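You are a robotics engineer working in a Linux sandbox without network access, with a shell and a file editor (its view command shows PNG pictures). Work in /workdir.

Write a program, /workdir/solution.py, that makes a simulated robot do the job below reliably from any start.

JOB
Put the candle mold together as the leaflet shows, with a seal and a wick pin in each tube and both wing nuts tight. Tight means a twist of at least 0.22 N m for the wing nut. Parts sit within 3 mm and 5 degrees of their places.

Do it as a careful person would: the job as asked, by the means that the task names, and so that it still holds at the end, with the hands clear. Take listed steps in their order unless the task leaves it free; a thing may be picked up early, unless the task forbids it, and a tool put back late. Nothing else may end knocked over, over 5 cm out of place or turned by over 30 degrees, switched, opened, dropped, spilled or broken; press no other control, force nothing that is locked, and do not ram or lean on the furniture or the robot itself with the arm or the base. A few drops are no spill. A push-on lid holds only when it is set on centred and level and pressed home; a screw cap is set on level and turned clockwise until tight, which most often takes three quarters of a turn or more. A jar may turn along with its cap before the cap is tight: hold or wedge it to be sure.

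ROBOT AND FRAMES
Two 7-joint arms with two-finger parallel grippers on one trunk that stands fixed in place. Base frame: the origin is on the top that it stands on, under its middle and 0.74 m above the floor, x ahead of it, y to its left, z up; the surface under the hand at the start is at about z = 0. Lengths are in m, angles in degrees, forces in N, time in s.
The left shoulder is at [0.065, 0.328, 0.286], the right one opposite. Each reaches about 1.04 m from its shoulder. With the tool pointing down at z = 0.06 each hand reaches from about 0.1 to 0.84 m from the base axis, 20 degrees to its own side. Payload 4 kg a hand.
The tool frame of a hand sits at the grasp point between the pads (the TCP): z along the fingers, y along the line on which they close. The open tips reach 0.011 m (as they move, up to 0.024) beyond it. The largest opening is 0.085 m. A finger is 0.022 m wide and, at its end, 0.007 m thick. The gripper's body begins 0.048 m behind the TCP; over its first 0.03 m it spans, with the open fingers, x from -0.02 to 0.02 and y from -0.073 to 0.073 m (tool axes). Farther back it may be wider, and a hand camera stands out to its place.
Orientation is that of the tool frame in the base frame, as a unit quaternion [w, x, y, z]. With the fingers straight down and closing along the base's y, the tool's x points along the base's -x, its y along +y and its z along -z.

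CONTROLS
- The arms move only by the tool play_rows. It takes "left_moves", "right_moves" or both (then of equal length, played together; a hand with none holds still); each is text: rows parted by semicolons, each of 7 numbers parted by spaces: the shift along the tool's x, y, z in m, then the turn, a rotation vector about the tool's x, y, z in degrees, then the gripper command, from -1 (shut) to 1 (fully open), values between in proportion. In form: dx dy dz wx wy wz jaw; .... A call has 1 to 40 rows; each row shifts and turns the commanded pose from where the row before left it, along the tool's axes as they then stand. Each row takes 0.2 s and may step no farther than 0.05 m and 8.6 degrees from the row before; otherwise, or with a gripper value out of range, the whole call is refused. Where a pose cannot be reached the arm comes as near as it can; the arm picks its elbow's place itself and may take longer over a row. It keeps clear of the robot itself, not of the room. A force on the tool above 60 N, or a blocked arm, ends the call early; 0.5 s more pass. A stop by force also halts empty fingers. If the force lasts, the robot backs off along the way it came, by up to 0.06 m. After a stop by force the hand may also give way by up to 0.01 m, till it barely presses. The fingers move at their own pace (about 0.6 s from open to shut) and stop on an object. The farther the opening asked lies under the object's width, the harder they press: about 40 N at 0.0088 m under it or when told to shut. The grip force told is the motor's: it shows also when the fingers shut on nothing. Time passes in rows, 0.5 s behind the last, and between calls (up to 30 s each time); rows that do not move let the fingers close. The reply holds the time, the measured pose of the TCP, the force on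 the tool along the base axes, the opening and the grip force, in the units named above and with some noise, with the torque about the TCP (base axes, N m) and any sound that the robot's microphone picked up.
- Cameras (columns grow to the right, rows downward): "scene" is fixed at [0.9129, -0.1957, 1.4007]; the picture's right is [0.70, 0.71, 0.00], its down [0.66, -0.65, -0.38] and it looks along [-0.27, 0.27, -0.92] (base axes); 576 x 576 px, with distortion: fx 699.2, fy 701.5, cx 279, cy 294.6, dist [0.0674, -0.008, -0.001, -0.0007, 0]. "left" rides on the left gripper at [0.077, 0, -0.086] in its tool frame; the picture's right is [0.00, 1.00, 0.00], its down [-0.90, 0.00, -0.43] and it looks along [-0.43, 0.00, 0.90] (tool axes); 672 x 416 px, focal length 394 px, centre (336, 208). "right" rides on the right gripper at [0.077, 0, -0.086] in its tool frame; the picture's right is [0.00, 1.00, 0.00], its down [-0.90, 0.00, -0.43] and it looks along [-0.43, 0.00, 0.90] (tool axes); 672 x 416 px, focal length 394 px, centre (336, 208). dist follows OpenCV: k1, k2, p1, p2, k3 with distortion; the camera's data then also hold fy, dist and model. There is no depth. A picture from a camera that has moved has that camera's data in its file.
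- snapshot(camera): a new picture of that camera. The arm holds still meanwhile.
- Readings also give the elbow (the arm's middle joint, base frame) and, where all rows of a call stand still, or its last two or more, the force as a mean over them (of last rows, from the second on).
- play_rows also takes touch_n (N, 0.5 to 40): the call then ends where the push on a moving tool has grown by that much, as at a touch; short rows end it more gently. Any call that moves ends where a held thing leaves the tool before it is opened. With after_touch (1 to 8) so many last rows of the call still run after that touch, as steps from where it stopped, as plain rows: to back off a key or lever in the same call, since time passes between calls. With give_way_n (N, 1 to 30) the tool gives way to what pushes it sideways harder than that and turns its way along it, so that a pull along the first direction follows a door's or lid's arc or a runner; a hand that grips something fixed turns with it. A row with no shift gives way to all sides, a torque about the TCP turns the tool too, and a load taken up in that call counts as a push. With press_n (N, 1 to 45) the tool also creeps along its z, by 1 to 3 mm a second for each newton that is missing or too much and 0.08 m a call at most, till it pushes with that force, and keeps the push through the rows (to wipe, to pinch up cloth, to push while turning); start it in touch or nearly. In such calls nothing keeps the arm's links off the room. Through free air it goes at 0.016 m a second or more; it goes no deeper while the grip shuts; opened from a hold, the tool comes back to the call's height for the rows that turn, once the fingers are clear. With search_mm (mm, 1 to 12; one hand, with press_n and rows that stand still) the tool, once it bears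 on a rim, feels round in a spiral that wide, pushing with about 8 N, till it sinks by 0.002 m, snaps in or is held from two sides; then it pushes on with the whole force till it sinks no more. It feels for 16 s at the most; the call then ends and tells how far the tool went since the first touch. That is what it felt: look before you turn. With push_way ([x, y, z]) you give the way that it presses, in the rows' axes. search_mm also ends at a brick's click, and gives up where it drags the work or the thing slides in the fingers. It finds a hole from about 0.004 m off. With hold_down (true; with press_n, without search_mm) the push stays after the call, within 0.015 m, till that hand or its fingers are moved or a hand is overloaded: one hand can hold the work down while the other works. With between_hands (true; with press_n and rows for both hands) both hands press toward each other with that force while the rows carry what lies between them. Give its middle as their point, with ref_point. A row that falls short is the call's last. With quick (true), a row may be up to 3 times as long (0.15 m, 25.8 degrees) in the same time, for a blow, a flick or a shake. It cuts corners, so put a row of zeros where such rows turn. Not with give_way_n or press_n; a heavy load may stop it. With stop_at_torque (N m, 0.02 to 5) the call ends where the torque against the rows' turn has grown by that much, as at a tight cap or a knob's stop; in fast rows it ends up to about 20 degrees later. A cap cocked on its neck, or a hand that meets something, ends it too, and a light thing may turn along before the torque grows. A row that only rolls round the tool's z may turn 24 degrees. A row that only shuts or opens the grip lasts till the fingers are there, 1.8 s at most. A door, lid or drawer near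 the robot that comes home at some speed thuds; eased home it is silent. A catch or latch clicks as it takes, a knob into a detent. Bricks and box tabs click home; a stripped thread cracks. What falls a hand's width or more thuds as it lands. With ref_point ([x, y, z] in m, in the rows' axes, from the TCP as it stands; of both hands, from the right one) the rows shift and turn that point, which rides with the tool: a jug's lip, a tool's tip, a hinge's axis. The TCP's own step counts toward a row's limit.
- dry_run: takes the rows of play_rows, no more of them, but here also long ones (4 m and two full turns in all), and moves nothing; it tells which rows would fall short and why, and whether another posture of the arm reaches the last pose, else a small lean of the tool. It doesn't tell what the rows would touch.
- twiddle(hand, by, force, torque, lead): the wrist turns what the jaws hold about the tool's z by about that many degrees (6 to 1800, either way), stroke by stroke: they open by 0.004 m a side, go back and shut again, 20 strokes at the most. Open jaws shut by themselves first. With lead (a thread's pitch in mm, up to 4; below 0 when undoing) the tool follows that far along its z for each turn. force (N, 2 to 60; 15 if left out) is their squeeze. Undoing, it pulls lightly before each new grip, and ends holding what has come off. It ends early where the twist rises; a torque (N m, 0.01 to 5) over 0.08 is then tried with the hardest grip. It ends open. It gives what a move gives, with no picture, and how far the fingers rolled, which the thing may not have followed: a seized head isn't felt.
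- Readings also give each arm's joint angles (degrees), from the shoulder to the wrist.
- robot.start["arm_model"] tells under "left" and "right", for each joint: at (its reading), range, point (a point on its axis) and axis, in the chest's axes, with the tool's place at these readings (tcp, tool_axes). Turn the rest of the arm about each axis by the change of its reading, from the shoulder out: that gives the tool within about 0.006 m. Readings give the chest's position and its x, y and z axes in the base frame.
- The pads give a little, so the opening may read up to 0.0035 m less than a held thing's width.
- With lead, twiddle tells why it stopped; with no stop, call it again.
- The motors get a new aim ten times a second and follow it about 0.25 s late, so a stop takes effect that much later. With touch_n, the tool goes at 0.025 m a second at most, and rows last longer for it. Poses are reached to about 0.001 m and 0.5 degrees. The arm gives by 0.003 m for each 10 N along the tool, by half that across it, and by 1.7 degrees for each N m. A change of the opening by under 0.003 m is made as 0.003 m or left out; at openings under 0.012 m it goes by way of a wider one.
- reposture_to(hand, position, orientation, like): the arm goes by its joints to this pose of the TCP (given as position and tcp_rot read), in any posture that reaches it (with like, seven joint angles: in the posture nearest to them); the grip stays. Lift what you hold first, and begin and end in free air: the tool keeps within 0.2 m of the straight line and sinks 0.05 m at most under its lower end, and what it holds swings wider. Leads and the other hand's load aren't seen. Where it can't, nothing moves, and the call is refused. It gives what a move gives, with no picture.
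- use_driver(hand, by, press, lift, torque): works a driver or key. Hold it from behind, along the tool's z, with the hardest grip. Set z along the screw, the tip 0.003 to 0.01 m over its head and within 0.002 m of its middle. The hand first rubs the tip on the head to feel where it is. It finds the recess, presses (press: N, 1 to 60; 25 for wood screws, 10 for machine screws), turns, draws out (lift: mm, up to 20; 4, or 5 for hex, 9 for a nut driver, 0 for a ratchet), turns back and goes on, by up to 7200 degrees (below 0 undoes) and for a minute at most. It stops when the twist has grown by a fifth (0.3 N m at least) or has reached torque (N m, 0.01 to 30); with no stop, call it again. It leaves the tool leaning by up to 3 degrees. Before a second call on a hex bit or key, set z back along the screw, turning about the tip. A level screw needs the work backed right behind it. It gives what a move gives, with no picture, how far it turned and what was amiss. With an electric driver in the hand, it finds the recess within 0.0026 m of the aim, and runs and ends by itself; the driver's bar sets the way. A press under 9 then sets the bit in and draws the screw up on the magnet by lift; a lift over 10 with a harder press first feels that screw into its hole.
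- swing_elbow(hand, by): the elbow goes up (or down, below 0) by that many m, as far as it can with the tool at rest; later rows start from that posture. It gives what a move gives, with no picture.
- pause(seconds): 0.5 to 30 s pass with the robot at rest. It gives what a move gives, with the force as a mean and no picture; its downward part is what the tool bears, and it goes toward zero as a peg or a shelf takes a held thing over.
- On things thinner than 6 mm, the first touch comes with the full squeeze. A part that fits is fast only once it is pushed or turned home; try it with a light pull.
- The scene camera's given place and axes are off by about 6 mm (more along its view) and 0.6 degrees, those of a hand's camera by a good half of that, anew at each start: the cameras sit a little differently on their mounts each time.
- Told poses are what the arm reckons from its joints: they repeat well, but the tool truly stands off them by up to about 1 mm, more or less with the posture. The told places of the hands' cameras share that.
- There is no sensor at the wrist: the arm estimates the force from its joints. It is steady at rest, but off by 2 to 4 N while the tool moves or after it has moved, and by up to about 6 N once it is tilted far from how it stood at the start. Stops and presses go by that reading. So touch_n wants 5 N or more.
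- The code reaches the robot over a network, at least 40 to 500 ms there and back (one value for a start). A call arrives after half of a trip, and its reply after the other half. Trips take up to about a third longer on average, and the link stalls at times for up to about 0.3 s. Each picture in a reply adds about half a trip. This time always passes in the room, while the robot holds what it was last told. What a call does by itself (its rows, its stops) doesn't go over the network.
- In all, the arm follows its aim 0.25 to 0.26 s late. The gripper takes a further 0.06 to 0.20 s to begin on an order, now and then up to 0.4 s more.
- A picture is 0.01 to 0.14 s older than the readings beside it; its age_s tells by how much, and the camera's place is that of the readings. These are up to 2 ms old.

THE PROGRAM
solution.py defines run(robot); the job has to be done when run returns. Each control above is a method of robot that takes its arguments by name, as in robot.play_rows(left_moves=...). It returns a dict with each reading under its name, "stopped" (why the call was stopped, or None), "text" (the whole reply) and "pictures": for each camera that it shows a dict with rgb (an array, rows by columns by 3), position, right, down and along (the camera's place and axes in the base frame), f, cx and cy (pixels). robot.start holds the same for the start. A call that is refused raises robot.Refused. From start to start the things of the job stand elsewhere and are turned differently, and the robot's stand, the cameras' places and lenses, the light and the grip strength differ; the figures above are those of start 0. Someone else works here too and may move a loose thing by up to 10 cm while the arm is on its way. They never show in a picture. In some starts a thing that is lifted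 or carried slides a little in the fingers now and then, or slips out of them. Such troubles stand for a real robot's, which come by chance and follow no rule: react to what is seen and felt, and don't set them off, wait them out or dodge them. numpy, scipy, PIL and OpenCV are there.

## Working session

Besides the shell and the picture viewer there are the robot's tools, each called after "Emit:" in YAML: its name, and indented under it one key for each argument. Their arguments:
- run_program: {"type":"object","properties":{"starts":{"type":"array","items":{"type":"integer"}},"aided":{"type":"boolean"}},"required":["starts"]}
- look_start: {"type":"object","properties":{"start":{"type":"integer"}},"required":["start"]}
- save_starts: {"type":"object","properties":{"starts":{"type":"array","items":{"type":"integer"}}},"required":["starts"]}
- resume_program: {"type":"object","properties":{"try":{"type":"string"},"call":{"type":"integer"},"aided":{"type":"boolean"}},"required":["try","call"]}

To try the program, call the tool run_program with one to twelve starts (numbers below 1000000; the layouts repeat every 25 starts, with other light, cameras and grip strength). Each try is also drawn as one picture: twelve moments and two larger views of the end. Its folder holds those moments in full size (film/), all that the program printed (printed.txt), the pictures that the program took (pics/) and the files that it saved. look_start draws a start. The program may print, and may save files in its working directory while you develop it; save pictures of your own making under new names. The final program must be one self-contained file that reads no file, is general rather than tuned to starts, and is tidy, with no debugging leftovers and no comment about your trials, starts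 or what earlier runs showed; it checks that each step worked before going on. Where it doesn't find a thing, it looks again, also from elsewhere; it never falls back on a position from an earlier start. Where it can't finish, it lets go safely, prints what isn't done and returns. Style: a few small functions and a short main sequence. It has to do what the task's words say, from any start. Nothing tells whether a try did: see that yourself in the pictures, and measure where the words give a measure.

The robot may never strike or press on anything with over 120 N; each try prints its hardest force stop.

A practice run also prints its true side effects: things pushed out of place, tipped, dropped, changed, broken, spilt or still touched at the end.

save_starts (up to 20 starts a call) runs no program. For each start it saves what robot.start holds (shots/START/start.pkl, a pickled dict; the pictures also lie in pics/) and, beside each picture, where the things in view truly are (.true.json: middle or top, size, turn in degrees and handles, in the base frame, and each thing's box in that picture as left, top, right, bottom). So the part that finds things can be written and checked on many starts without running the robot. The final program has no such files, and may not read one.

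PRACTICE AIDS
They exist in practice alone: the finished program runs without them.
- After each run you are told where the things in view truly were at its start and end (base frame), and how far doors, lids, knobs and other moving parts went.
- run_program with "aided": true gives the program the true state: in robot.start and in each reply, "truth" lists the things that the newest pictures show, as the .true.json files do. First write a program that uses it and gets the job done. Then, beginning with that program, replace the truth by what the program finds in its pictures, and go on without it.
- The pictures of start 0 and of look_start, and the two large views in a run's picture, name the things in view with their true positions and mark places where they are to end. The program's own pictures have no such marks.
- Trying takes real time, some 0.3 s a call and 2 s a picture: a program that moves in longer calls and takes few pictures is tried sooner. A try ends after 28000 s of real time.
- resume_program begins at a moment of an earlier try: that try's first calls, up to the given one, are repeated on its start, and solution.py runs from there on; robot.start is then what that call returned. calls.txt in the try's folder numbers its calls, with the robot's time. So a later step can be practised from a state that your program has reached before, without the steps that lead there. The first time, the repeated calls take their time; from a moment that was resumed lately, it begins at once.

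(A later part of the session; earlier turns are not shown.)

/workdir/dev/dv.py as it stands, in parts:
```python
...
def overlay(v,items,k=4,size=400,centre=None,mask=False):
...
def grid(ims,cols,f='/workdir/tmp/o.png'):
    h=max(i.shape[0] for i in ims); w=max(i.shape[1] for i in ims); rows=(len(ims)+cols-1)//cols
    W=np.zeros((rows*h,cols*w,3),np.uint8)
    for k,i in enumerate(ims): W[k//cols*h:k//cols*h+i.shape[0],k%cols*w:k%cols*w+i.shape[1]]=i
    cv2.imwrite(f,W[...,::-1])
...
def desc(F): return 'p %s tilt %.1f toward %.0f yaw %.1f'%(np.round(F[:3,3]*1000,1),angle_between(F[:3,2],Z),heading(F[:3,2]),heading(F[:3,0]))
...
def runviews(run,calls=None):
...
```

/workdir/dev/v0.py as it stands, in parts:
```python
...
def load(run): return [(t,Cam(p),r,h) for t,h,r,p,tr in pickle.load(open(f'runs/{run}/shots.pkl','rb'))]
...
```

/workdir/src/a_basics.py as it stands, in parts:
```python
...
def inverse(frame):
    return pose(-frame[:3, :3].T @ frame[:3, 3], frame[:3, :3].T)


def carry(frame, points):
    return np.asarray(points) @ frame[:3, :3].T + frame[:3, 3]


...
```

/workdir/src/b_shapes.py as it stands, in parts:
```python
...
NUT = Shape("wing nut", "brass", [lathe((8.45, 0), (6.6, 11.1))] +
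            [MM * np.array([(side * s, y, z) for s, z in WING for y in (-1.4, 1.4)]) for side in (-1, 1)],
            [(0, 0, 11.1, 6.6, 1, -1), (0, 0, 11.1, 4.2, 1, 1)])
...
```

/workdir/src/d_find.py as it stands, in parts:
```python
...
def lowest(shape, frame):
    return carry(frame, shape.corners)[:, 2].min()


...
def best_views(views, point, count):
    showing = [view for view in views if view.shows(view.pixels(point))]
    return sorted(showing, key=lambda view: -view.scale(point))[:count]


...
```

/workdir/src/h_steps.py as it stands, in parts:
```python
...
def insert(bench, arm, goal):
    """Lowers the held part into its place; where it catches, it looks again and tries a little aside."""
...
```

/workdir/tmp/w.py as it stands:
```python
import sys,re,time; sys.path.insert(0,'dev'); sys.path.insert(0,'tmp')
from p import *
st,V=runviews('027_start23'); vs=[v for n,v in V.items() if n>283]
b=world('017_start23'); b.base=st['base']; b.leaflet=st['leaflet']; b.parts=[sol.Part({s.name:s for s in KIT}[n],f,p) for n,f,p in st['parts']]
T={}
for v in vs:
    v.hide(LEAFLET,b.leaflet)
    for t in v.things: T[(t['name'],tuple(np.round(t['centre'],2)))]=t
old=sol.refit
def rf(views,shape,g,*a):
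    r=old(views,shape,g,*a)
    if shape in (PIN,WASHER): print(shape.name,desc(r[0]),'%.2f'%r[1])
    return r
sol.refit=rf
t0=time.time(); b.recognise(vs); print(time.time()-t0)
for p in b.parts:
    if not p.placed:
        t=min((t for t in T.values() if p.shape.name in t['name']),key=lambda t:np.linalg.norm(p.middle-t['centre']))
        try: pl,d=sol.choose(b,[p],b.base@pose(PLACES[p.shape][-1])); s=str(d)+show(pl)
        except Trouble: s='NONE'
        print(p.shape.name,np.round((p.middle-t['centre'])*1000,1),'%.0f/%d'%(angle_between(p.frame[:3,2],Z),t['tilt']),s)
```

```bash
cd /workdir && cat src/h_steps.py
```

```text
# ---------------------------------------------------------------- handling a part

@dataclass(frozen=True)
class Way:
    """How a part goes in (mm over its place): where to look, where it meets its guide, where it counts as in."""
    look: float
    guide: float
    home: float


WAYS = {SEAL: Way(28, 5, 3.8), PIN: Way(32, 17.5, 4), TUBE: Way(36, 14.5, 4), PAN: Way(39, 16, 4),
        WASHER: Way(52, 12.5, 8.5), NUT: Way(40, 8.5, 11)}
PROBES = MM * np.array([(0, 0, 0), (0, 0, 0), (2, 0, 0), (-2, 0, 0), (0, 2, 0), (0, -2, 0), (4, 0, 0), (-4, 0, 0)])


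def skim_floor(arm, width):
    """Feels for the ground just below, and stays where the tips will graze it once they are shut to this width."""
    start, stretch = arm.pose, tip_reach(width) - tip_reach(arm.opening)
    above = arm.feel(shifted(start, -Z * (stretch + 6 * MM)), force=6, pace=0.001)
    arm.move(shifted(start, Z * max(above - 7.5 * MM, -3.5 * MM)), pace=0.005)


def grasp(bench, plan):
    """Comes down to the part, looks once more from close by and shuts the fingers on it."""
    arm, part = plan.arm, plan.part
    bench.use(arm)
    part.frame, arm.gap = plan.start.frame, plan.start.gap
    arm.travel(shifted(part.frame @ plan.grip, 0.035 * Z), bench.ground())
    arm.lower(shifted(part.frame @ plan.grip, 0.035 * Z))
    if not part.placed:
        bench.inspect(part, [arm.look()], tilt=3)
    tool = part.frame @ plan.grip
    arm.lower(tool)
    if carry(part.frame @ plan.hold.axis, Z * plan.hold.height * MM)[2] < bench.floor(part.shape)(part.middle) + 8.5 * MM:
        skim_floor(arm, plan.hold.width * MM)
    arm.jaws(plan.hold.squeeze * MM)
    if not plan.hold.has(arm.opening):
        arm.mishaps.append(tool)
        raise Trouble(f"the fingers did not get hold of the {part.shape.name}")
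    arm.load, arm.grip, arm.plan = part, inverse(arm.pose) @ part.frame, plan


def check_load(arm):
    """Measures how the part sits in the fingers; returns the picture, with the part hidden."""
    view, shape = arm.look(), arm.load.shape
    level, sideways = turn(Z, heading(arm.pose[:3, 1]) + 90), 0.1 if shape is PIN else 1.5
    slips = [((sideways, 0.7, 1.5), 0.3, 6), ((sideways, 0.7, 6), 0.3, 22)]
    slips += [((4, 0.7, 4), (0.3, 8, 0.3), 22)] * (shape is not PIN)
    frame, share = first_good([locate([view], shape, arm.pose @ arm.grip, *slip, level) for slip in slips])
    if share < 0.3:
        raise Trouble(f"the {shape.name} is not in the fingers as it was")
    arm.grip = inverse(arm.pose) @ frame
    view.hide(shape.solids + shape.trim, frame)
    return view


def bring(bench, arm, frame):
    """Lifts the part and carries it to a safe height over this pose."""
    arm.lift(0.04)
    arm.travel(frame @ inverse(arm.grip), bench.ground())


def let_go(arm, gap):
    """Opens the fingers and draws them up, clear of the part."""
    part = arm.load
    part.frame, arm.load = arm.pose @ arm.grip, None
    arm.jaws(gap)
    arm.lift(0.04)


def set_down(arm, stance):
    """Sets the held part down in about this stance."""
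    tool = stance.frame @ inverse(arm.grip)
    arm.lower(shifted(tool, 0.012 * Z))
    arm.feel(shifted(tool, -MM * Z), force=6, pace=0.002)
    let_go(arm, stance.gap)


def offset_of_mold(bench, view, shape, goal):
    """How far the place for a part lies from where it was thought, by a landmark in the picture."""
    if shape is PAN:
        return np.zeros(3)
    if shape is PIN:
        mark, frame = SEAL, pose(goal[:3, 3])
    elif shape in STUDS:
        mark, frame = STUDS[shape], pose([*goal[:2, 3], bench.base[2, 3]])
    else:
        mark, frame, view = BASE, bench.base, bench.hide_fitted(view)
    starts = [frame] + [shifted(frame, aside) for aside in lathe((2, 0), steps=6)]
    found, share = first_good([locate([view], mark, start, (1.5, 1.5, 0), 0, 5) for start in starts])
    return (found - frame)[:3, 3] * (share > 0.45)


def insert(bench, arm, goal):
    """Lowers the held part into its place; where it catches, it looks again and tries a little aside."""
    shape, way = arm.load.shape, WAYS[arm.load.shape]
    for probe in PROBES:
        arm.lower(shifted(goal @ inverse(arm.grip), way.look * MM * Z))
        offset = offset_of_mold(bench, check_load(arm), shape, goal)
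        tool = shifted(goal @ inverse(arm.grip), offset + arm.pose[:3, :3] @ probe)
        arm.settle(shifted(tool, (way.guide + 8) * MM * Z))
        if arm.feel(shifted(tool, -2 * MM * Z), force=6, pace=0.0015) < (way.home + 2) * MM:
            return
        arm.move(shifted(tool, way.look * MM * Z), pace=0.01)
    raise Trouble(f"the {shape.name} does not go into its place")


def slip_over_pin(bench, arm, goal):
    """Lowers a tube's mouth past the head of its wick pin, halfway to where that leans."""
    heads = [carry(pin.frame, Z * PIN.height) - goal[:3, 3] for pin in bench.having(PIN, placed=True)]
    arm.lower(shifted(goal @ inverse(arm.grip), min(heads, key=np.linalg.norm) * (0.5, 0.5, 0.85)))


def is_home(shape, frame, goal):
    return (apart(frame[:3, 3], goal[:3, 3]) < 3 * MM and abs(frame[2, 3] - goal[2, 3]) < WAYS[shape].home * MM
            and (shape is PIN or angle_between(frame[:3, 2], Z) < 5))


def sits(views, part, goal):
    """Whether the pictures show the part in this place; if so, it counts as placed."""
    frame, share = fit_in_place(views, part.shape, goal)
    if share > 0.45 and is_home(part.shape, frame, goal):
        part.frame, part.placed = frame, True
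        return True
    return False


def confirm(bench, part, goal, arm=None):
    """Makes sure that the part sits in its place: at a glance from where the arm stands, else from two sides."""
    top = carry(goal, Z * part.shape.height)
    if not (arm and sits([arm.look()], part, goal) or sits(bench.close_views(top), part, goal)):
        raise Trouble(f"the {part.shape.name} is not to be seen in its place")


def plan_touching(bench, part, hold):
    plan = best_plan(bench, part, hold)
    if plan is None:
        raise Trouble(f"no hand gets at the {part.shape.name}")
    bench.use(plan.arm)
    return plan


def rub(arm, radius):
    """Presses down while circling about where the tool stands."""
    circles = [shifted(arm.pose, carry(turn(Z, 30 * k), X * radius * min(k / 8, 1, (32 - k) / 8))) for k in range(1, 33)]
    arm.play(arm.rows(circles) + [STILL] * 3, press_n=12, push_way=(-Z @ arm.pose[:3, :3]).tolist())


def press_home(bench, seal):
    """Works a seal down into its cup with the shut finger tips."""
    seal.frame = bench.place_of(seal)
    plan = plan_touching(bench, seal, FINGER_TIPS)
    arm, tool = plan.arm, plan.start.frame @ plan.grip
    arm.gap = 0.0
    arm.travel(tool, bench.ground())
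    arm.lower(shifted(tool, 0.02 * Z))
    for radius in (3, 4.5):
        arm.move(shifted(tool, 0.008 * Z))
        arm.feel(shifted(tool, -0.01 * Z), pace=0.002)
        rub(arm, radius * MM)
        height = carry(arm.pose, hand_cloud(0.0))[:, 2].min() - seal.frame[2, 3] - SEAL.height
        if height < 0:
            break
    arm.lift(0.045)
    arm.jaws(0.05)
    if height > MM:
        raise Trouble("the seal does not go home")
    confirm(bench, seal, seal.frame, arm)


def straighten(bench, pin):
    """Pushes a leaning pin's head just past upright, which levers its foot to the middle of the seal."""
    upright, arm = bench.place_of(pin), None
    for _ in range(4):
        confirm(bench, pin, upright, arm)
        lean = carry(pin.frame, Z * PIN.height) - carry(upright, Z * PIN.height)
        tools = [tool_pose(carry(upright, Z * (PIN.height + 0.017)), heading(lean) + side) for side in (-90, 90)]
        options = [(arm, tool) for arm in bench.arms for tool in sorted(tools, key=lambda tool: abs(arm.polar(tool)[5]))
                   if arm.reaches(tool)]
        if np.linalg.norm(lean) < 4.8 * MM or not options:
            return
        (arm, tool), play = options[0], 4 * MM
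        bench.use(arm)
        arm.gap = HOLDS[PIN].width * MM + 2 * play
        arm.travel(shifted(tool, lean), bench.ground())
        arm.lower(shifted(tool, lean))
        arm.move(shifted(tool, -unit(lean) * (play + 3 * MM)), pace=0.002)
        arm.lift(0.035)


# ---------------------------------------------------------------- the wing nuts

PITCH = 1.25 * MM
TIGHT = 0.4


def rolls(degrees, step, sink=0.0):
    count = int(np.ceil(abs(degrees) / step))
    return [np.array([0, 0, sink, 0, 0, degrees]) / count] * count


def start_thread(arm):
    """Turns the nut onto its stud under a light push, and tells by a light pull whether the thread took."""
    start = arm.pose
    arm.play(rolls(270, 15) + [STILL], press_n=4)
    turned_on = pose([*start[:2, 3], arm.pose[2, 3]], arm.pose[:3, :3])
    rise = arm.feel(shifted(turned_on, 0.012 * Z), force=10, pace=0.001) + 0.012
    if not arm.stopped or rise > 4 * MM:
        return False
    arm.move(turned_on)
    return True


def stroke(arm, centre, most=180):
    """Turns the nut on as far as the wrist goes, after a new grip where need be; centre sinks with it."""
    if arm.polar(arm.pose)[5] < -45:
        arm.jaws(0.043)
        for _ in range(2):
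            arm.play(rolls(-90, 23) + [STILL])
            arm.raise_elbow()
        arm.move(pose(centre, (aligning(arm.pose[:3, 2], -Z) @ arm.pose)[:3, :3]))
        arm.jaws(0.0)
    if not HOLDS[NUT].has(arm.opening):
        raise Trouble("the fingers lost the wing nut")
    before = arm.polar(arm.pose)[5]
    degrees = min(before + 115, 180, most)
    arm.play(rolls(degrees, 8, PITCH * degrees / 360) + [STILL], stop_at_torque=TIGHT)
    degrees = before - arm.polar(arm.pose)[5]
    centre[2] -= PITCH * degrees / 360
    return degrees


def resists(arm):
    """Whether the nut has stopped the wrist or pried the fingers apart; either takes more twist than is asked for."""
    return "torque" in (arm.stopped or "") or arm.opening > 7 * MM


def run_down(arm):
    """Turns a started nut down until it nearly meets its washer."""
    centre, left = arm.pose[:3, 3].copy(), 5 * 360
    while left > 10:
        left -= stroke(arm, centre, left)
        if arm.stopped or resists(arm):
            break


def screw_tight(arm):
    """Turns the held nut until it twice resists with a firm twist."""
    centre = arm.pose[:3, 3].copy()
    for _ in range(24):
        stroke(arm, centre)
        if resists(arm):
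            arm.play(rolls(20, 3) + [STILL], stop_at_torque=TIGHT)
            if resists(arm):
                return
    raise Trouble("the wing nut does not get tight")


def tighten(bench, nut):
    """Screws a nut tight and makes sure that it has come all the way down."""
    goal = bench.place_of(nut)
    confirm(bench, nut, goal)
    plan = plan_touching(bench, nut, HOLDS[NUT])
    grasp(bench, plan)
    screw_tight(plan.arm)
    let_go(plan.arm, max(plan.end.gap, plan.arm.opening + 0.01))
    confirm(bench, nut, goal)
    if nut.frame[2, 3] > goal[2, 3] + 3.5 * MM:
        raise Trouble("the wing nut is not down on its washer")


# ---------------------------------------------------------------- the job

def choose(bench, parts, goal):
    """A plan for one of the parts, and whether it leads straight to the goal."""
    for detour, planner in enumerate((partial(plan_seating, goal=goal), plan_standing, plan_laying)):
        plan = easiest(planner(bench, part) for part in parts)
        if plan:
            return plan, not detour
    raise Trouble("no loose part of this kind is in sight and within reach")


def take(bench, parts, goal):
    """Takes one of the parts so that it can go to the goal, after setting it down in a better pose where need be."""
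    plan, _ = choose(bench, parts, goal)
    part, shape = plan.part, plan.part.shape
    for _ in range(5):
        bench.inspect(part, bench.close_views(carry(part.frame, shape.solids[0].mean(axis=0)), plan.arm))
        plan, direct = choose(bench, [part], goal)
        grasp(bench, plan)
        if direct:
            return plan
        bring(bench, plan.arm, plan.end.frame)
        set_down(plan.arm, plan.end)
        part.frame = at_rest(shape, part.frame, bench.floor(shape))
    raise Trouble(f"the {shape.name} does not come to lie so that it can be fitted")


def seat(bench, plan):
    """Takes the held part to its place and leaves it there."""
    arm, shape, goal = plan.arm, plan.part.shape, plan.end.frame
    if shape is NUT:
        goal = turned(goal, Z, 140 - arm.polar(goal @ plan.grip)[5], goal[:3, 3])
    for _ in range(4):
        bring(bench, arm, goal)
        check_load(arm)
        if shape is TUBE:
            slip_over_pin(bench, arm, goal)
        insert(bench, arm, goal)
        if shape is not NUT or start_thread(arm):
            break
    else:
        raise Trouble("the wing nut does not take the thread")
    if shape is NUT:
        run_down(arm)
    let_go(arm, plan.end.gap)


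def take_stock(bench, shape, place):
    """Looks at everything anew; a part that has got to this place counts as placed unless it sits askew."""
    goal = bench.base @ pose(place)
    frame, share = fit_in_place(bench.close_views(carry(goal, Z * shape.height)), shape, goal)
    part = Part(shape, frame, placed=True)
    bench.parts = [other for other in bench.parts if other.placed] + [part] * int(share > 0.5)
    bench.look_again()
    part.frame, part.placed = frame, is_home(shape, frame, bench.base @ pose(place))
    return part.placed and part in bench.parts


def install(bench, shape, place):
    """Brings one part of this shape to a place in the mold; one that lies on that place goes first."""
    if bench.in_doubt and take_stock(bench, shape, place):
        return
    goal, loose = bench.base @ pose(place), bench.having(shape, placed=False)
    plan = take(bench, [part for part in loose if apart(part.middle, goal[:3, 3]) < 0.025] or loose, goal)
    seat(bench, plan)
    confirm(bench, plan.part, goal, plan.arm)


def back_off(bench):
    """Frees the hands after trouble: a loose part that is still held goes back where it came from."""
    for arm in bench.arms:
        with suppress(Trouble):
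            arm.jaws(max(arm.gap - 4 * MM, 0.0) if arm.load else arm.gap)
            if arm.load and not arm.load.placed and arm.plan.hold.has(arm.opening):
                bring(bench, arm, arm.plan.start.frame)
                set_down(arm, arm.plan.start)
        arm.load = None
        with suppress(Trouble):
            arm.jaws(max(arm.gap, min(arm.opening + 0.01, OPEN)))
            arm.lift(np.clip(bench.ground().rise(carry(arm.pose, arm.cloud())), 0, 0.04))
    bench.in_doubt = True


def persist(step, bench, *things):
    """Tries a step again and again, with free hands each time."""
    for tries_left in reversed(range(8)):
        try:
            return step(bench, *things)
        except (Trouble, bench.robot.Refused) as trouble:
            back_off(bench)
            if not tries_left:
                raise
            print(f"Trying again: {trouble}.")


def assemble(bench):
    """The leaflet's steps: each kind of part goes in, then its after-care follows."""
    after_care = {SEAL: [(press_home, SEAL)], TUBE: [(straighten, PIN)], NUT: [(tighten, NUT)] * 2 + [(straighten, PIN)]}
    for shape, places in PLACES.items():
        for place in places:
            persist(install, bench, shape, place)
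        for step, kind in after_care.get(shape, ()):
            for part in bench.having(kind, placed=True):
                persist(step, bench, part)


def run(robot):
    bench = Bench(robot)
    try:
        for arm in bench.arms:
            arm.unwind()
        bench.get_bearings()
        assemble(bench)
        print("The mold is together and both wing nuts are tight.")
    except (Trouble, robot.Refused) as trouble:
        missing = {shape.name: count - len(bench.having(shape, placed=True)) for shape, count in KIT.items()}
        print(f"Not finished: {trouble}.", *(f"Not fitted: {count} x {name}." for name, count in missing.items() if count))
    if bench.base is not None:
        with suppress(Trouble, robot.Refused):
            bench.use(None)
```

```bash
cd /workdir && cat dev/mk.sh dev/s.sh dev/w.py dev/dv.py; cat tmp/p.py; ls runs | tail -12
```

```text
#!/bin/bash
# mk.sh [run call [later call]]: dev build, optionally resuming from a saved state
cd /workdir
cat src/*.py dev/h.py dev/w.py > solution.py
if [ -n "$1" ]; then echo "STATE=(${3:-$2},'$(base64 -w0 runs/$1/state_$2.pkl)')" >> solution.py; fi
if [ -n "$3" ]; then echo "DOUBT=True" >> solution.py; fi
python -m pyflakes solution.py 2>/dev/null | head; python -c "import ast;ast.parse(open('solution.py').read())"
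#!/bin/bash
# s.sh RUN [from] : compact dev log
sed -e 's/; the commanded pose.*//' -e 's/play_rows stopped: stopped in //' -e "s/{'force': \([0-9]*\), 'pace': [0-9.]*}/f\1/" -e 's/\[ */[/g' -e 's/ *\]/]/g' -e 's/  */ /g' -e 's/-\?0\.\([] ]\)/0\1/g' /workdir/runs/$1/dev.txt | grep -v "force on the tool changed" | awk '!($3=="choose" && seen[$4 $5 $6 $7 $8 $9]++)' | cut -c1-190


# ================= dev instrumentation
_NAMES={SEAL:'rubber seal',PIN:'wick pin',TUBE:'mold tube',PAN:'pouring pan',WASHER:'fiber washer',NUT:'wing nut'}
_G={}
def _t(): r=_G['robot']; return '#%d %.0fs'%(r.n,r.last['time_s'])
def _true(shape,frame):
    tr=_G['robot'].truth
    tr=[u for u in (tr['things'] if isinstance(tr,dict) else tr or []) if u['name']==_NAMES.get(shape)]
    if not tr: return ''
    c=carry(frame,shape.middle); u=min(tr,key=lambda u:np.linalg.norm(c-u['centre']))
    return 'err %s tilt %.1f/%s'%(np.round((c-u['centre'])*1000,1),angle_between(frame[:3,2],Z),u['tilt'])
def _wrap(owner,name,after,before=None):
    old=owner[name] if isinstance(owner,dict) else getattr(owner,name)
    def new(*a,**k):
        m=before(*a,**k) if before else None
        try: r=old(*a,**k)
        except Trouble as e:
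            log(_t(),' '+name,'TROUBLE',e); raise
        txt=after(r,m,*a,**k)
        if txt is not None: log(_t(),' '+name,txt)
        return r
    new.__name__=name
    owner.__setitem__(name,new) if isinstance(owner,dict) else setattr(owner,name,new)
def _plan(r,m,*a):
    p,direct=r; T=p.start.frame@p.grip; U=p.end.frame@p.grip
    c=carry(inverse(p.grip)@p.hold.axis,Z*p.hold.height*MM)
    return 's%.0f/d%.1f '%(c[0]/MM,(tip_reach(p.hold.width*MM)-c[2])/MM)+'%s %s %s e%.1f (%.1f/%.0f %.1f/%.0f) a%.0f lean %.0f>%.0f roll %.0f>%.0f at %s'%(p.part.shape.name,'direct' if direct else 'DOWN%d%s'%(angle_between(p.end.frame[:3,2],Z),'R'*p.hold.rough),p.arm.side[0],p.ease,p.start.ease,p.start.gap/MM-p.hold.width,p.end.ease,p.end.gap/MM-p.hold.width,angle_between(p.grip[:3,2],-Z),angle_between(T[:3,2],-Z),angle_between(U[:3,2],-Z),p.arm.polar(T)[5],p.arm.polar(U)[5],np.round(p.part.middle,3))
def _state(bench,*a):
    _G['bench']=bench; n=_G['robot'].n
    st=dict(k=_G.get('k',0),base=bench.base,leaflet=bench.leaflet,parts=[(p.shape.name,p.frame,p.placed) for p in bench.parts],arms=[{k:v for k,v in a.__dict__.items() if k not in('robot','load','plan')} for a in bench.arms])
    _pickle.dump(st,open('state_%d.pkl'%n,'wb')); log(_t(),'=====',*[getattr(x,'name',x) for x in a])
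def _rel(a,b): return 'd %s r %s'%(np.round((b-a)[:3,3]*1000,1),np.round(rotation_between(a,b),1))
def _instrument():
    g=globals()
    old=first_good
    def fg(fits): _G['fits']=[round(float(s),2) for _,s in fits]; return old(fits)
    g['first_good']=fg
    oldl=locate
    def lo(*a,**k): r=oldl(*a,**k); _G['share']=r[1]; return r
    g['locate']=lo
    oldp=persist
    def pe(step,bench,*things):
        _G['k']=_G.get('k',0)+1
        if _G['k']<_G.get('skip',0): return
        if UNTIL and _G['k']>UNTIL: raise Trouble('UNTIL')
        _state(bench,_G['k'],step.__name__,getattr(things[0],'shape',things[0])); return oldp(step,bench,*things)
    g['persist']=pe
    _wrap(g,'choose',_plan)
    _wrap(Bench,'inspect',lambda r,m,b,p,v,**k:'n%d %s %.2f moved %s %s'%(len(v),_G.get('fits'),_G['share'],_rel(m,p.frame),_true(p.shape,p.frame)),lambda b,p,*a,**k:p.frame.copy())
    _wrap(Bench,'recognise',lambda r,m,b,v:'%d views: '%len(v)+' '.join('%s %d'%(s.name,len(b.having(s,False))) for s in KIT))
    _wrap(Bench,'calibrate',lambda r,m,b,a,v:'%s n%d base %s corr %s'%(a.side,len(v),desc(r),_rel(np.eye(4),a.correction)))
    _wrap(g,'grasp',lambda r,m,b,p:'width %.1f tool err %s'%(p.arm.opening*1000,_rel(p.part.frame@p.grip,p.arm.pose)))
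    _wrap(g,'check_load',lambda r,m,a:'%s w %.1f grip %s %s'%(_G['fits'],a.opening*1000,'d %s r %s'%(np.round((a.grip-m)[:3,3]*1000,1),np.round(rotation_between(inverse(m),inverse(a.grip)),1)),_true(a.load.shape,a.pose@a.grip)),lambda a:a.grip.copy())
    _wrap(g,'offset_of_mold',lambda r,m,*a:'%s %.2f'%(np.round(r*1000,1),_G['share']))
    _wrap(Arm,'feel',lambda r,m,a,goal,**k:None if not k and not a.stopped and abs(r)<.0015 else '%s above %.1f xy %s F %s %s'%(k,r*1000,np.round((a.pose-goal)[:2,3]*1000,1),a.force,'touch' if a.stopped else ''))
    _wrap(Arm,'travel',lambda r,m,a,goal,gr:None if apart(a.pose[:3,3],goal[:3,3])<.004 and np.linalg.norm(rotation_between(a.pose,goal))<1.5 else 'SHORT %s %s'%(_rel(goal,a.pose),_G['robot'].last[a.side+'_joint angles']))
    _wrap(g,'fit_in_place',lambda r,m,v,shape,goal:'%s n%d %.2f d %s %s'%(shape.name,len(v),r[1],np.round((r[0]-goal)[:3,3]*1000,1),_true(shape,r[0])))
    _wrap(g,'start_thread',lambda r,m,a:str(r)+' '+desc(a.pose))
    for name in ('stroke','screw_tight'): _wrap(g,name,lambda r,m,a,*x:'%s '%(r and round(r))+desc(a.pose)+' w %.1f F %s T %s'%(a.opening*1000,a.force,_G['robot'].last[a.side+'_torque']))
    _wrap(g,'rub',lambda r,m,a,rad:'%.1f z %.1f>%.1f xy %s F %s %s'%(rad*1000,m[2,3]*1000,a.pose[2,3]*1000,np.round((a.pose-m)[:2,3]*1000,1),a.force,a.stopped),lambda a,rad:a.pose.copy())
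    _wrap(Bench,'look_again',lambda r,m,b:'%.2f %s'%(_G['share'],_rel(m,b.base)),lambda b:b.base.copy())
    _wrap(g,'set_down',lambda *a:'')
    _wrap(g,'back_off',lambda *a:'')
    for name in ('insert','press_home','install','tighten','straighten'): _wrap(g,name,lambda *a:None)
_run=run
STATE=None; LIMIT=7; UNTIL=0; DOUBT=False
def run(robot):
    robot=_G['robot']=Spy(robot,STATE[0] if STATE else 0); _instrument()
    if STATE:
        import base64
        st=_pickle.loads(base64.b64decode(STATE[1]))
        def init(b,robot):
            b.robot=robot; b.base=st['base']; b.leaflet=st['leaflet']; b.parts=[Part({s.name:s for s in KIT}[n],f,p) for n,f,p in st['parts']]; b.arms=[]; b.in_doubt=DOUBT
            for d in st['arms']:
                a=Arm.__new__(Arm); a.__dict__.update(d); a.robot=robot; a.load=a.plan=None; a.angles=d.get('angles',[0]*7); b.arms.append(a); DOUBT and a.read(robot.start)
            for a,o in (b.arms,b.arms[::-1]): a.mishaps=[]; a.obstacles=np.vstack([balls(*MAST,.03,30),o.body(o.home())])
        Bench.__init__=init; uw=Arm.unwind; Arm.unwind=lambda a:None; Bench.get_bearings=lambda b:setattr(Arm,'unwind',uw)
        _G['skip']=st.get('k',11)
    bo=back_off
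    def limited(*a):
        _G['troubles']=_G.get('troubles',0)+1
        if _G['troubles']>LIMIT: raise RuntimeError('too many troubles')
        bo(*a)
    globals()['back_off']=limited
    try: _run(robot)
    except Exception: log(_tb.format_exc()); print('CRASH',_tb.format_exc()[-400:])
    log(_t(),'END cpu %.0f'%_time.process_time())
    if 'bench' in _G: _state(_G['bench'],'end')
import sys,pickle,json,os,glob
sys.path.insert(0,'/workdir/dev')
def load_src(*names):
    g={'__name__':'sol'}
    import types; m=types.ModuleType('sol'); sys.modules['sol']=m
    for f in sorted(glob.glob('/workdir/src/*.py')):
        if not names or os.path.basename(f)[0] in names: exec(compile(open(f).read(),f,'exec'),m.__dict__)
    return m
sol=load_src(*os.environ.get('SRC','').split()); globals().update({k:v for k,v in sol.__dict__.items() if not k.startswith('__')})
np.set_printoptions(precision=4,suppress=True,linewidth=160)
def toolpose(r,h):
    w,x,y,z=r[h+'_tcp_rot']; return pose(r[h+'_position'],Rotation.from_quat([x,y,z,w]).as_matrix())
def shots(run,corr=None):
    out=[]
    for t,h,r,p,tr in pickle.load(open(f'/workdir/runs/{run}/shots.pkl','rb')):
        v=View(p,correction=np.eye(4) if not corr else corr[h]); v.tag=t; v.h=h; v.r=r; v.truth=tr; v.tool=toolpose(r,h)
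        v.hide(finger_solids(r[h+'_gripper_width']),v.tool); out.append(v)
    return out
def overlay(v,items,k=4,size=400,centre=None,mask=False):
    if centre is None: centre=v.pixels(carry(items[0][1],items[0][0].solids[0].mean(0)))
    if np.isscalar(size): size=(size,size)
    o=np.array(size)/2-np.array(centre)*k
    rgb=v.rgb.clip(0,255).astype(np.uint8).copy()
    if mask: rgb[v.hidden>0,2]=160
    im=cv2.warpAffine(rgb,np.float32([[k,0,o[0]],[0,k,o[1]]]),tuple(size),flags=cv2.INTER_CUBIC)
    for sh,F in items:
        P,n,outer=contour(v,sh,F)
        for u in v.pixels(carry(F,P))*k+o:
            cv2.circle(im,(int(u[0]*16),int(u[1]*16)),12 if k>1.5 else 6,(0,255,255),-1,cv2.LINE_AA,4)
    return im
def grid(ims,cols,f='/workdir/tmp/o.png'):
    h=max(i.shape[0] for i in ims); w=max(i.shape[1] for i in ims); rows=(len(ims)+cols-1)//cols
    W=np.zeros((rows*h,cols*w,3),np.uint8)
    for k,i in enumerate(ims): W[k//cols*h:k//cols*h+i.shape[0],k%cols*w:k%cols*w+i.shape[1]]=i
    cv2.imwrite(f,W[...,::-1])
def label(im,t): cv2.putText(im,t,(3,14),0,.45,(255,255,0),1,cv2.LINE_AA); return im
def rect(v,F,a,b,ra,rb,k=10,g=2,lab=2):
    s=np.arange(ra[0],ra[1],1/k); t=np.arange(rb[0],rb[1],1/k)
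    P=carry(F,MM*(s[None,:,None]*a+t[:,None,None]*b))
    im=cv2.remap(v.rgb.clip(0,255).astype(np.uint8),v.pixels(P).astype(np.float32),None,cv2.INTER_CUBIC); ov=im.copy()
    for q in range(-400,400,g):
        x=int(round((q-ra[0])*k)); y=int(round((q-rb[0])*k))
        cv2.line(ov,(x,0),(x,9999),(0,255,255),1); cv2.line(ov,(0,y),(9999,y),(0,255,255),1)
    im=cv2.addWeighted(im,.75,ov,.25,0)
    for q in range(-400,400,g*lab):
        x=int(round((q-ra[0])*k)); y=int(round((q-rb[0])*k))
        cv2.putText(im,str(q),(x+1,12),0,.4,(255,0,255),1); cv2.putText(im,str(q),(1,y-1),0,.4,(255,0,255),1)
    return im
def desc(F): return 'p %s tilt %.1f toward %.0f yaw %.1f'%(np.round(F[:3,3]*1000,1),angle_between(F[:3,2],Z),heading(F[:3,2]),heading(F[:3,0]))
def readlog(run):
    from PIL import Image
    d=glob.glob(f'/workdir/runs/{run}')[0]; out=[]
    with open(d+'/log.pkl','rb') as f:
        while True:
            try: out.append(pickle.load(f))
            except Exception: break
    files=sorted(glob.glob(d+'/pics/*.png'),key=lambda f:int(os.path.basename(f).split('_')[0])); k=0
    first=[f for f in files if os.path.basename(f).startswith('000_')]; rest=[f for f in files if f not in first]
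    if out[0][0]: k=len(out[0][3]['pictures'])
    for n,name,args,r in out:
        if not isinstance(r,dict): continue
        for cam,p in r['pictures'].items():
            if name=='start':
                f=d+f'/pics/000_{cam}.png'
                if not os.path.exists(f): continue
            else:
                while k<len(rest) and not rest[k].endswith(cam+'.png'): k+=1
                if k>=len(rest): continue
                f=rest[k]; k+=1
            p['rgb']=np.array(Image.open(f).convert('RGB')); p['file']=f
    return out
def alltruth(log):
    T=[]
    for n,name,args,r in log:
        tr=r.get('truth') if isinstance(r,dict) else None
        for t in (tr['things'] if isinstance(tr,dict) else tr or []):
            if not any(u['name']==t['name'] and np.linalg.norm(np.subtract(u['centre'],t['centre']))<.004 for u in T): T.append(t)
    return T
SURVEYS=['017_start%d'%s for s in (0,2,4,5,6,7,9,10,13,15,16,23)]
def survey(run):
    import types
    log=readlog(run); S=types.SimpleNamespace(log=log,truth=alltruth(log),views={'left':[],'right':[],'scene':[]})
    st=log[0][3]; S.arms={h:sol.Arm(types.SimpleNamespace(start=st),h) for h in ('left','right')}
    for n,name,args,r in log:
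        if isinstance(r,dict) and 'left_position' in r: last=r
        if name=='snapshot':
            h=args['camera']; p=r['pictures'][h]
            if h=='scene': v=View(p,white_balance(p))
            else:
                v=View(p,S.arms[h].tint); v.hide(finger_solids(last[h+'_gripper_width']),v.told@inverse(S.arms[h].mount))
            v.n=n; S.views[h].append(v)
    return S
def calibrate0(views,base,spread):
    def seen_by(view):
        return lambda n: view.frame@inverse(nudge(n[:6]))@inverse(view.frame)@base@nudge([*n[6:9],0,0,n[9]])
    n,share=adjust([(v,BASE,seen_by(v)) for v in views],[.004]*3+[.006]*3+spread,12)
    for v in views: v.frame=v.frame@nudge(n[:6])
    return nudge(n[:6]),base@nudge([*n[6:9],0,0,n[9]])
def prepared(run):
    S=survey(run); sv=S.views['scene']
    sc,B=sweep(sv,BOARD_MARKS,pose([.5,.0,.009]),(.4,.5),.008,np.arange(0,360,3))[0]
    sl,L=sweep(sv,LEAFLET_MARKS,pose([*B[:2,3],0])@turn(Z,heading(sv[0].eye-B[:3,3])+90),(.45,.45),.007,np.arange(-110,111,3))[0]
    V=S.views['left'][:5]
    sc,B1=sweep(V,BOARD_MARKS,B,(.05,.05),.004,np.arange(-6,7))[0]
    C,S.B=calibrate0(V,B1,[.01,.01,.0005,.02]); S.L=S.B@inverse(B)@L; S.B0=B; S.B1=B1
    for v in S.views['left']: v.frame=v.told@C; v.hide(LEAFLET,S.L)
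    S.V=S.views['left']
    C,S.B=calibrate0(S.V,S.B,[.01,.01,.0005,.02]); S.C=C
    def floor(P):
        q=carry(inverse(S.B),P); return np.where((abs(q[...,0])<.4)&(abs(q[...,1]+.03)<.14),S.B[2,3],S.B[2,3]-.009)
    S.floor=floor
    return S
NAMES={SEAL:'rubber seal',PIN:'wick pin',TUBE:'mold tube',PAN:'pouring pan',WASHER:'fiber washer',NUT:'wing nut'}
def runviews(run,calls=None):
    log=readlog(run); st=pickle.load(open(sorted(glob.glob(f'/workdir/runs/{run}/state_*.pkl'))[0],'rb')); A={a['side']:a for a in st['arms']}; V={}; last=None; truth=None
    for n,name,args,r in log:
        if not isinstance(r,dict): continue
        if 'left_gripper_width' in r: last=r
        if name=='snapshot' and args['camera']!='scene' and (calls is None or n in calls):
            h=args['camera']; v=View(r['pictures'][h],A[h]['tint'],A[h]['correction']); v.tool=v.told@inverse(A[h]['mount']); v.hide(finger_solids(last[h+'_gripper_width']),v.tool)
            tr=r.get('truth'); v.things=tr['things'] if isinstance(tr,dict) else tr or []; V[n]=v
    return st,V
import sys,time; sys.path.insert(0,'dev')
from dv import *
import types
from multiprocessing import Pool
def world(run):
    st,B,L,parts=pickle.load(open('tmp/world_%s.pkl'%run,'rb'))
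    from PIL import Image
    b=sol.Bench(types.SimpleNamespace(start=st)); b.base=B; b.leaflet=L
    b.arms.sort(key=lambda arm: apart(arm.shoulder,b.base[:3,3]))
    b.parts=[sol.Part({s.name:s for s in KIT}[n],f) for n,f in parts]; return b
def show(p):
    T=p.start.frame@p.grip; U=p.end.frame@p.grip
    c=carry(inverse(p.grip)@p.hold.axis,Z*p.hold.height*MM)
    return 's%.0f/d%.1f '%(c[0]/MM,(tip_reach(p.hold.width*MM)-c[2])/MM)+'%s e%.1f (%.1f/%.0f %.1f/%.0f) a%.0f lean %.0f>%.0f'%(p.arm.side[0],p.ease,p.start.ease,p.start.gap/MM-p.hold.width,p.end.ease,p.end.gap/MM-p.hold.width,angle_between(p.grip[:3,2],-Z),angle_between(T[:3,2],-Z),angle_between(U[:3,2],-Z))
def one(run):
    b=world(run); out=run; t=time.time()
    for shape,places in PLACES.items():
        out+='\n  %-8s'%shape.name
        for place in places:
            for k in range(4):
                try: p,direct=sol.choose(b,b.having(shape,False),b.base@pose(place))
                except Trouble as e: out+=' | NONE(%d)'%len(b.having(shape,False)); break
                out+=' | '+('' if direct else 'DOWN%d%s '%(angle_between(p.end.frame[:3,2],Z),'R'*p.hold.rough))+(show(p) if p.ease<5 else p.arm.side[0])
                p.part.frame=p.end.frame if direct else at_rest(shape,p.end.frame,b.floor(shape)); p.part.placed=direct
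                if direct: break
    return out+'\n %.0fs'%(time.time()-t)
if __name__=='__main__':
  with Pool(2) as p:
    for t in p.map(one,sys.argv[1:] or SURVEYS): print(t)
029_start49
030_start40
031_start50
031_start53
031_start56
031_start61
032_start59
032_start64
032_start66
032_start67
032_start69
032_start72
```

```bash
cd /workdir && dev/s.sh 032_start72 | tail -30 | cut -c1-260; ls runs/032_start72 | head -60
```

```text
 ~~~^^^^^^^^
 File "solution.py", line 1558, in choose
 raise Trouble("no loose part of this kind is in sight and within reach")
<run_path>.Trouble: no loose part of this kind is in sight and within reach

During handling of the above exception, another exception occurred:

Traceback (most recent call last):
 File "solution.py", line 1781, in run
 try: _run(robot)
 ~~~~^^^^^^^
 File "solution.py", line 1662, in run
 assemble(bench)
 ~~~~~~~~^^^^^^^
 File "solution.py", line 1650, in assemble
 persist(install, bench, shape, place)
 ~~~~~~~^^^^^^^^^^^^^^^^^^^^^^^^^^^^^^
 File "solution.py", line 1742, in pe
 _state(bench,_G['k'],step.__name__,getattr(things[0],'shape',things[0])); return oldp(step,bench,*things)
 ~~~~^^^^^^^^^^^^^^^^^^^^
 File "solution.py", line 1639, in persist
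 back_off(bench)
 ~~~~~~~~^^^^^^^
 File "solution.py", line 1778, in limited
 if _G['troubles']>LIMIT: raise RuntimeError('too many troubles')
 ^^^^^^^^^^^^^^^^^^^^^^^^^^^^^^^^^^^^^^^
RuntimeError: too many troubles

#720 1242s END cpu 113
#720 1242s ===== end
calls.txt
dev.txt
film
film.png
log.pkl
pics
printed.txt
solution.py
state_107.pkl
state_129.pkl
state_153.pkl
state_161.pkl
state_169.pkl
state_177.pkl
state_185.pkl
state_204.pkl
state_225.pkl
state_250.pkl
state_272.pkl
state_297.pkl
state_322.pkl
state_347.pkl
state_369.pkl
state_379.pkl
state_388.pkl
state_398.pkl
state_410.pkl
state_433.pkl
state_455.pkl
state_476.pkl
state_59.pkl
state_720.pkl
state_85.pkl
```

```bash
cd /workdir && dev/s.sh 032_start72 | grep -n "" | awk -F: '$2 ~ /^#(4[7-9]|5|6|7)[0-9]+ /' | head -40 | cut -c1-200; dev/s.sh 032_start72 | head -8
```

```text
3:#59 107s calibrate left n19 base p [459.6 115.6 9.7] tilt 0.0>0 yaw 47.9 corr d [0 1.5 4.7] r [-0.1 -0.1 0]
4:#59 107s calibrate right n5 base p [459.5 116.8 8.9] tilt 0.0>0 yaw 48.0 corr d [-1.3 0.2 -4.2] r [0.2 -0.2 -0.3]
5:#59 107s recognise 19 views: seal 4 wick pin 4 tube 4 pan 1 washer 2 wing nut 2
6:#59 107s ===== 1 install seal
7:#59 107s choose s0/d3.8 seal direct l e6.5 (3.8/16 2.7/16) a0 lean 0>0 roll -0>57 at [0.567 0.373 0.018]
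8:#64 133s inspect n2 [0.97, 0.95] 0.96 moved d [-0.5 0.1 0] r [0 0 1.1] err [-0.5 -0.7 0.4] tilt 0.0/0
9:#67 142s inspect n1 [0.99] 0.98 moved d [-0.2 0.3 0] r [0 0 0.6] err [-0.6 -0.4 0.4] tilt 0.0/0
10:#69 146s grasp width 32.4 tool err d [0.3 0.5 -0.3] r [-0.1 -0.1 0.2]
11:#72 151s check_load [0.96, 0.95, 0.96] w 32.4 grip d [-0.4 -0.4 0.2] r [0 0 0] err [-0.4 -0.7 1.] tilt 0.3/0
12:#74 157s check_load [0.97, 0.97, 0.97] w 32.4 grip d [0 -0.1 -0.1] r [0 0 0] err [-0.7 -0.3 0.8] tilt 0.3/0
13:#74 157s offset_of_mold [-0.3 0 0] 0.37
14:#78 163s feel f6 above 4.3 xy [-0.3 0.2] F [-1.1 0.2 2.] touch
183:#473 867s feel f6 above 5.7 xy [0 -0.1] F [-0.4 0.4 1.1] touch
184:#476 869s fit_in_place washer n1 0.74 d [0.2 0 0.6] err [-0.7 -0.9 1.] tilt 0.1/0
185:#476 869s ===== 24 install wing nut
186:#476 869s choose TROUBLE no loose part of this kind is in sight and within reach
187:#476 869s install TROUBLE no loose part of this kind is in sight and within reach
188:#482 882s back_off 
189:#487 892s fit_in_place wing nut n2 0.12 d [-0.2 -0.1 7.5] err [197. 173.1 138.9] tilt 0.0/132
190:#515 924s recognise 14 views: seal 0 wick pin 0 tube 0 pan 0 washer 0 wing nut 2
191:#515 924s look_again 0.81 d [0.1 0 0] r [0 0 0.1]
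192:#515 924s install TROUBLE no loose part of this kind is in sight and within reach
193:#521 938s back_off 
194:#527 951s fit_in_place wing nut n2 0.12 d [-0.2 0.2 7.6] err [197.2 173.2 139.] tilt 0.0/132
195:#555 984s recognise 14 views: seal 0 wick pin 0 tube 0 pan 0 washer 0 wing nut 2
196:#555 984s look_again 0.77 d [0.1 -0.3 0] r [0 0 -0.1]
197:#555 984s install TROUBLE no loose part of this kind is in sight and within reach
198:#561 996s back_off 
199:#566 1006s fit_in_place wing nut n2 0.13 d [0 0 8.4] err [197.4 172.9 139.8] tilt 0.0/132
200:#594 1038s recognise 14 views: seal 0 wick pin 0 tube 0 pan 0 washer 0 wing nut 2
201:#594 1038s look_again 0.78 d [-0.1 0.3 0] r [0 0 0]
202:#594 1038s install TROUBLE no loose part of this kind is in sight and within reach
203:#600 1052s back_off 
204:#606 1064s fit_in_place wing nut n2 0.12 d [-0.2 0.1 8.1] err [197.1 173.2 139.5] tilt 0.0/132
205:#634 1097s recognise 14 views: seal 0 wick pin 0 tube 0 pan 0 washer 0 wing nut 2
206:#634 1097s look_again 0.78 d [0 -0.2 0] r [0 0 0]
207:#634 1097s choose s-7/d-3.8 wing nut DOWN97R l e-6.9 (0.3/16 2.3/16) a105 lean 30>30 roll -33>42 at [0.866 0.317 0.008]
208:#638 1116s inspect n2 [0.63, 0.57] 0.68 moved d [-0.4 0.8 -0.7] r [-0.2 -0.2 -2.8] err [695.3 477.8 -7.2] tilt 98.0/132
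209:#638 1116s install TROUBLE no loose part of this kind is in sight and within reach
210:#644 1122s back_off 
#19 52s travel SHORT d [3.7 -2.5 -2.2] r [0.2 0 -0.5] [-67.3, 20.5, 28.9, 62.8, -10.1, 99.1, 8.6]
#31 74s calibrate left n5 base p [459.6 115.7 9.6] tilt 0.0>0 yaw 48.0 corr d [-0.5 1.8 4.3] r [0 0 -0.1]
#59 107s calibrate left n19 base p [459.6 115.6 9.7] tilt 0.0>0 yaw 47.9 corr d [0 1.5 4.7] r [-0.1 -0.1 0]
#59 107s calibrate right n5 base p [459.5 116.8 8.9] tilt 0.0>0 yaw 48.0 corr d [-1.3 0.2 -4.2] r [0.2 -0.2 -0.3]
#59 107s recognise 19 views: seal 4 wick pin 4 tube 4 pan 1 washer 2 wing nut 2
#59 107s ===== 1 install seal
#59 107s choose s0/d3.8 seal direct l e6.5 (3.8/16 2.7/16) a0 lean 0>0 roll -0>57 at [0.567 0.373 0.018]
#64 133s inspect n2 [0.97, 0.95] 0.96 moved d [-0.5 0.1 0] r [0 0 1.1] err [-0.5 -0.7 0.4] tilt 0.0/0
```

View /workdir/runs/032_start72/film.png

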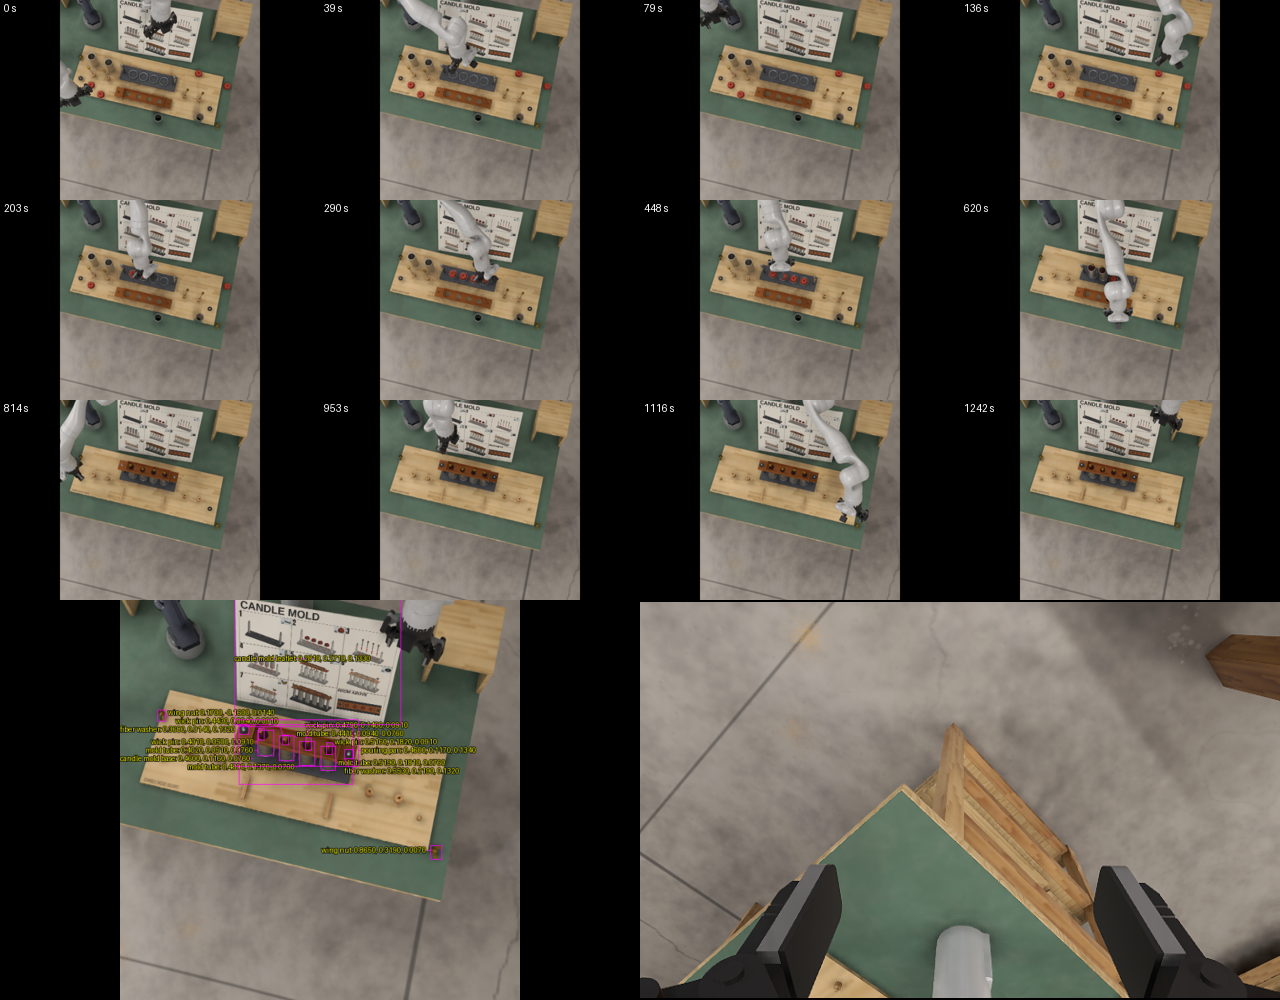

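```bash
cd /workdir && cat > tmp/n72.py <<'E'
import sys; sys.path.insert(0,'dev')
from dv import *
run='032_start72'
st,V=runviews(run)
s=pickle.load(open(f'runs/{run}/state_476.pkl','rb'))
ims=[]
for n,f,p in s['parts']:
    if n=='wing nut':
        print(desc(f), 'in board', desc(inverse(s['base'])@f), 'lowest',lowest(NUT,f))
        vs=best_views(list(V.values()),carry(f,NUT.middle),4)
        for v in vs: ims.append(overlay(v,[(NUT,f)],k=5,size=320))
grid(ims,4)
E
python tmp/n72.py
```

```text
p [ 167.8 -152.8   22. ] tilt 132.0 toward -78 yaw -3.9 in board p [-394.8   36.7   12.3] tilt 132.0 toward -126 yaw -51.9 lowest 0.001771009352921335
p [857.7 309.8   8.4] tilt 98.0 toward 42 yaw 131.8 in board p [ 410.9 -165.4   -1.3] tilt 98.0 toward -6 yaw 83.9 lowest 2.446059744559692e-06
```

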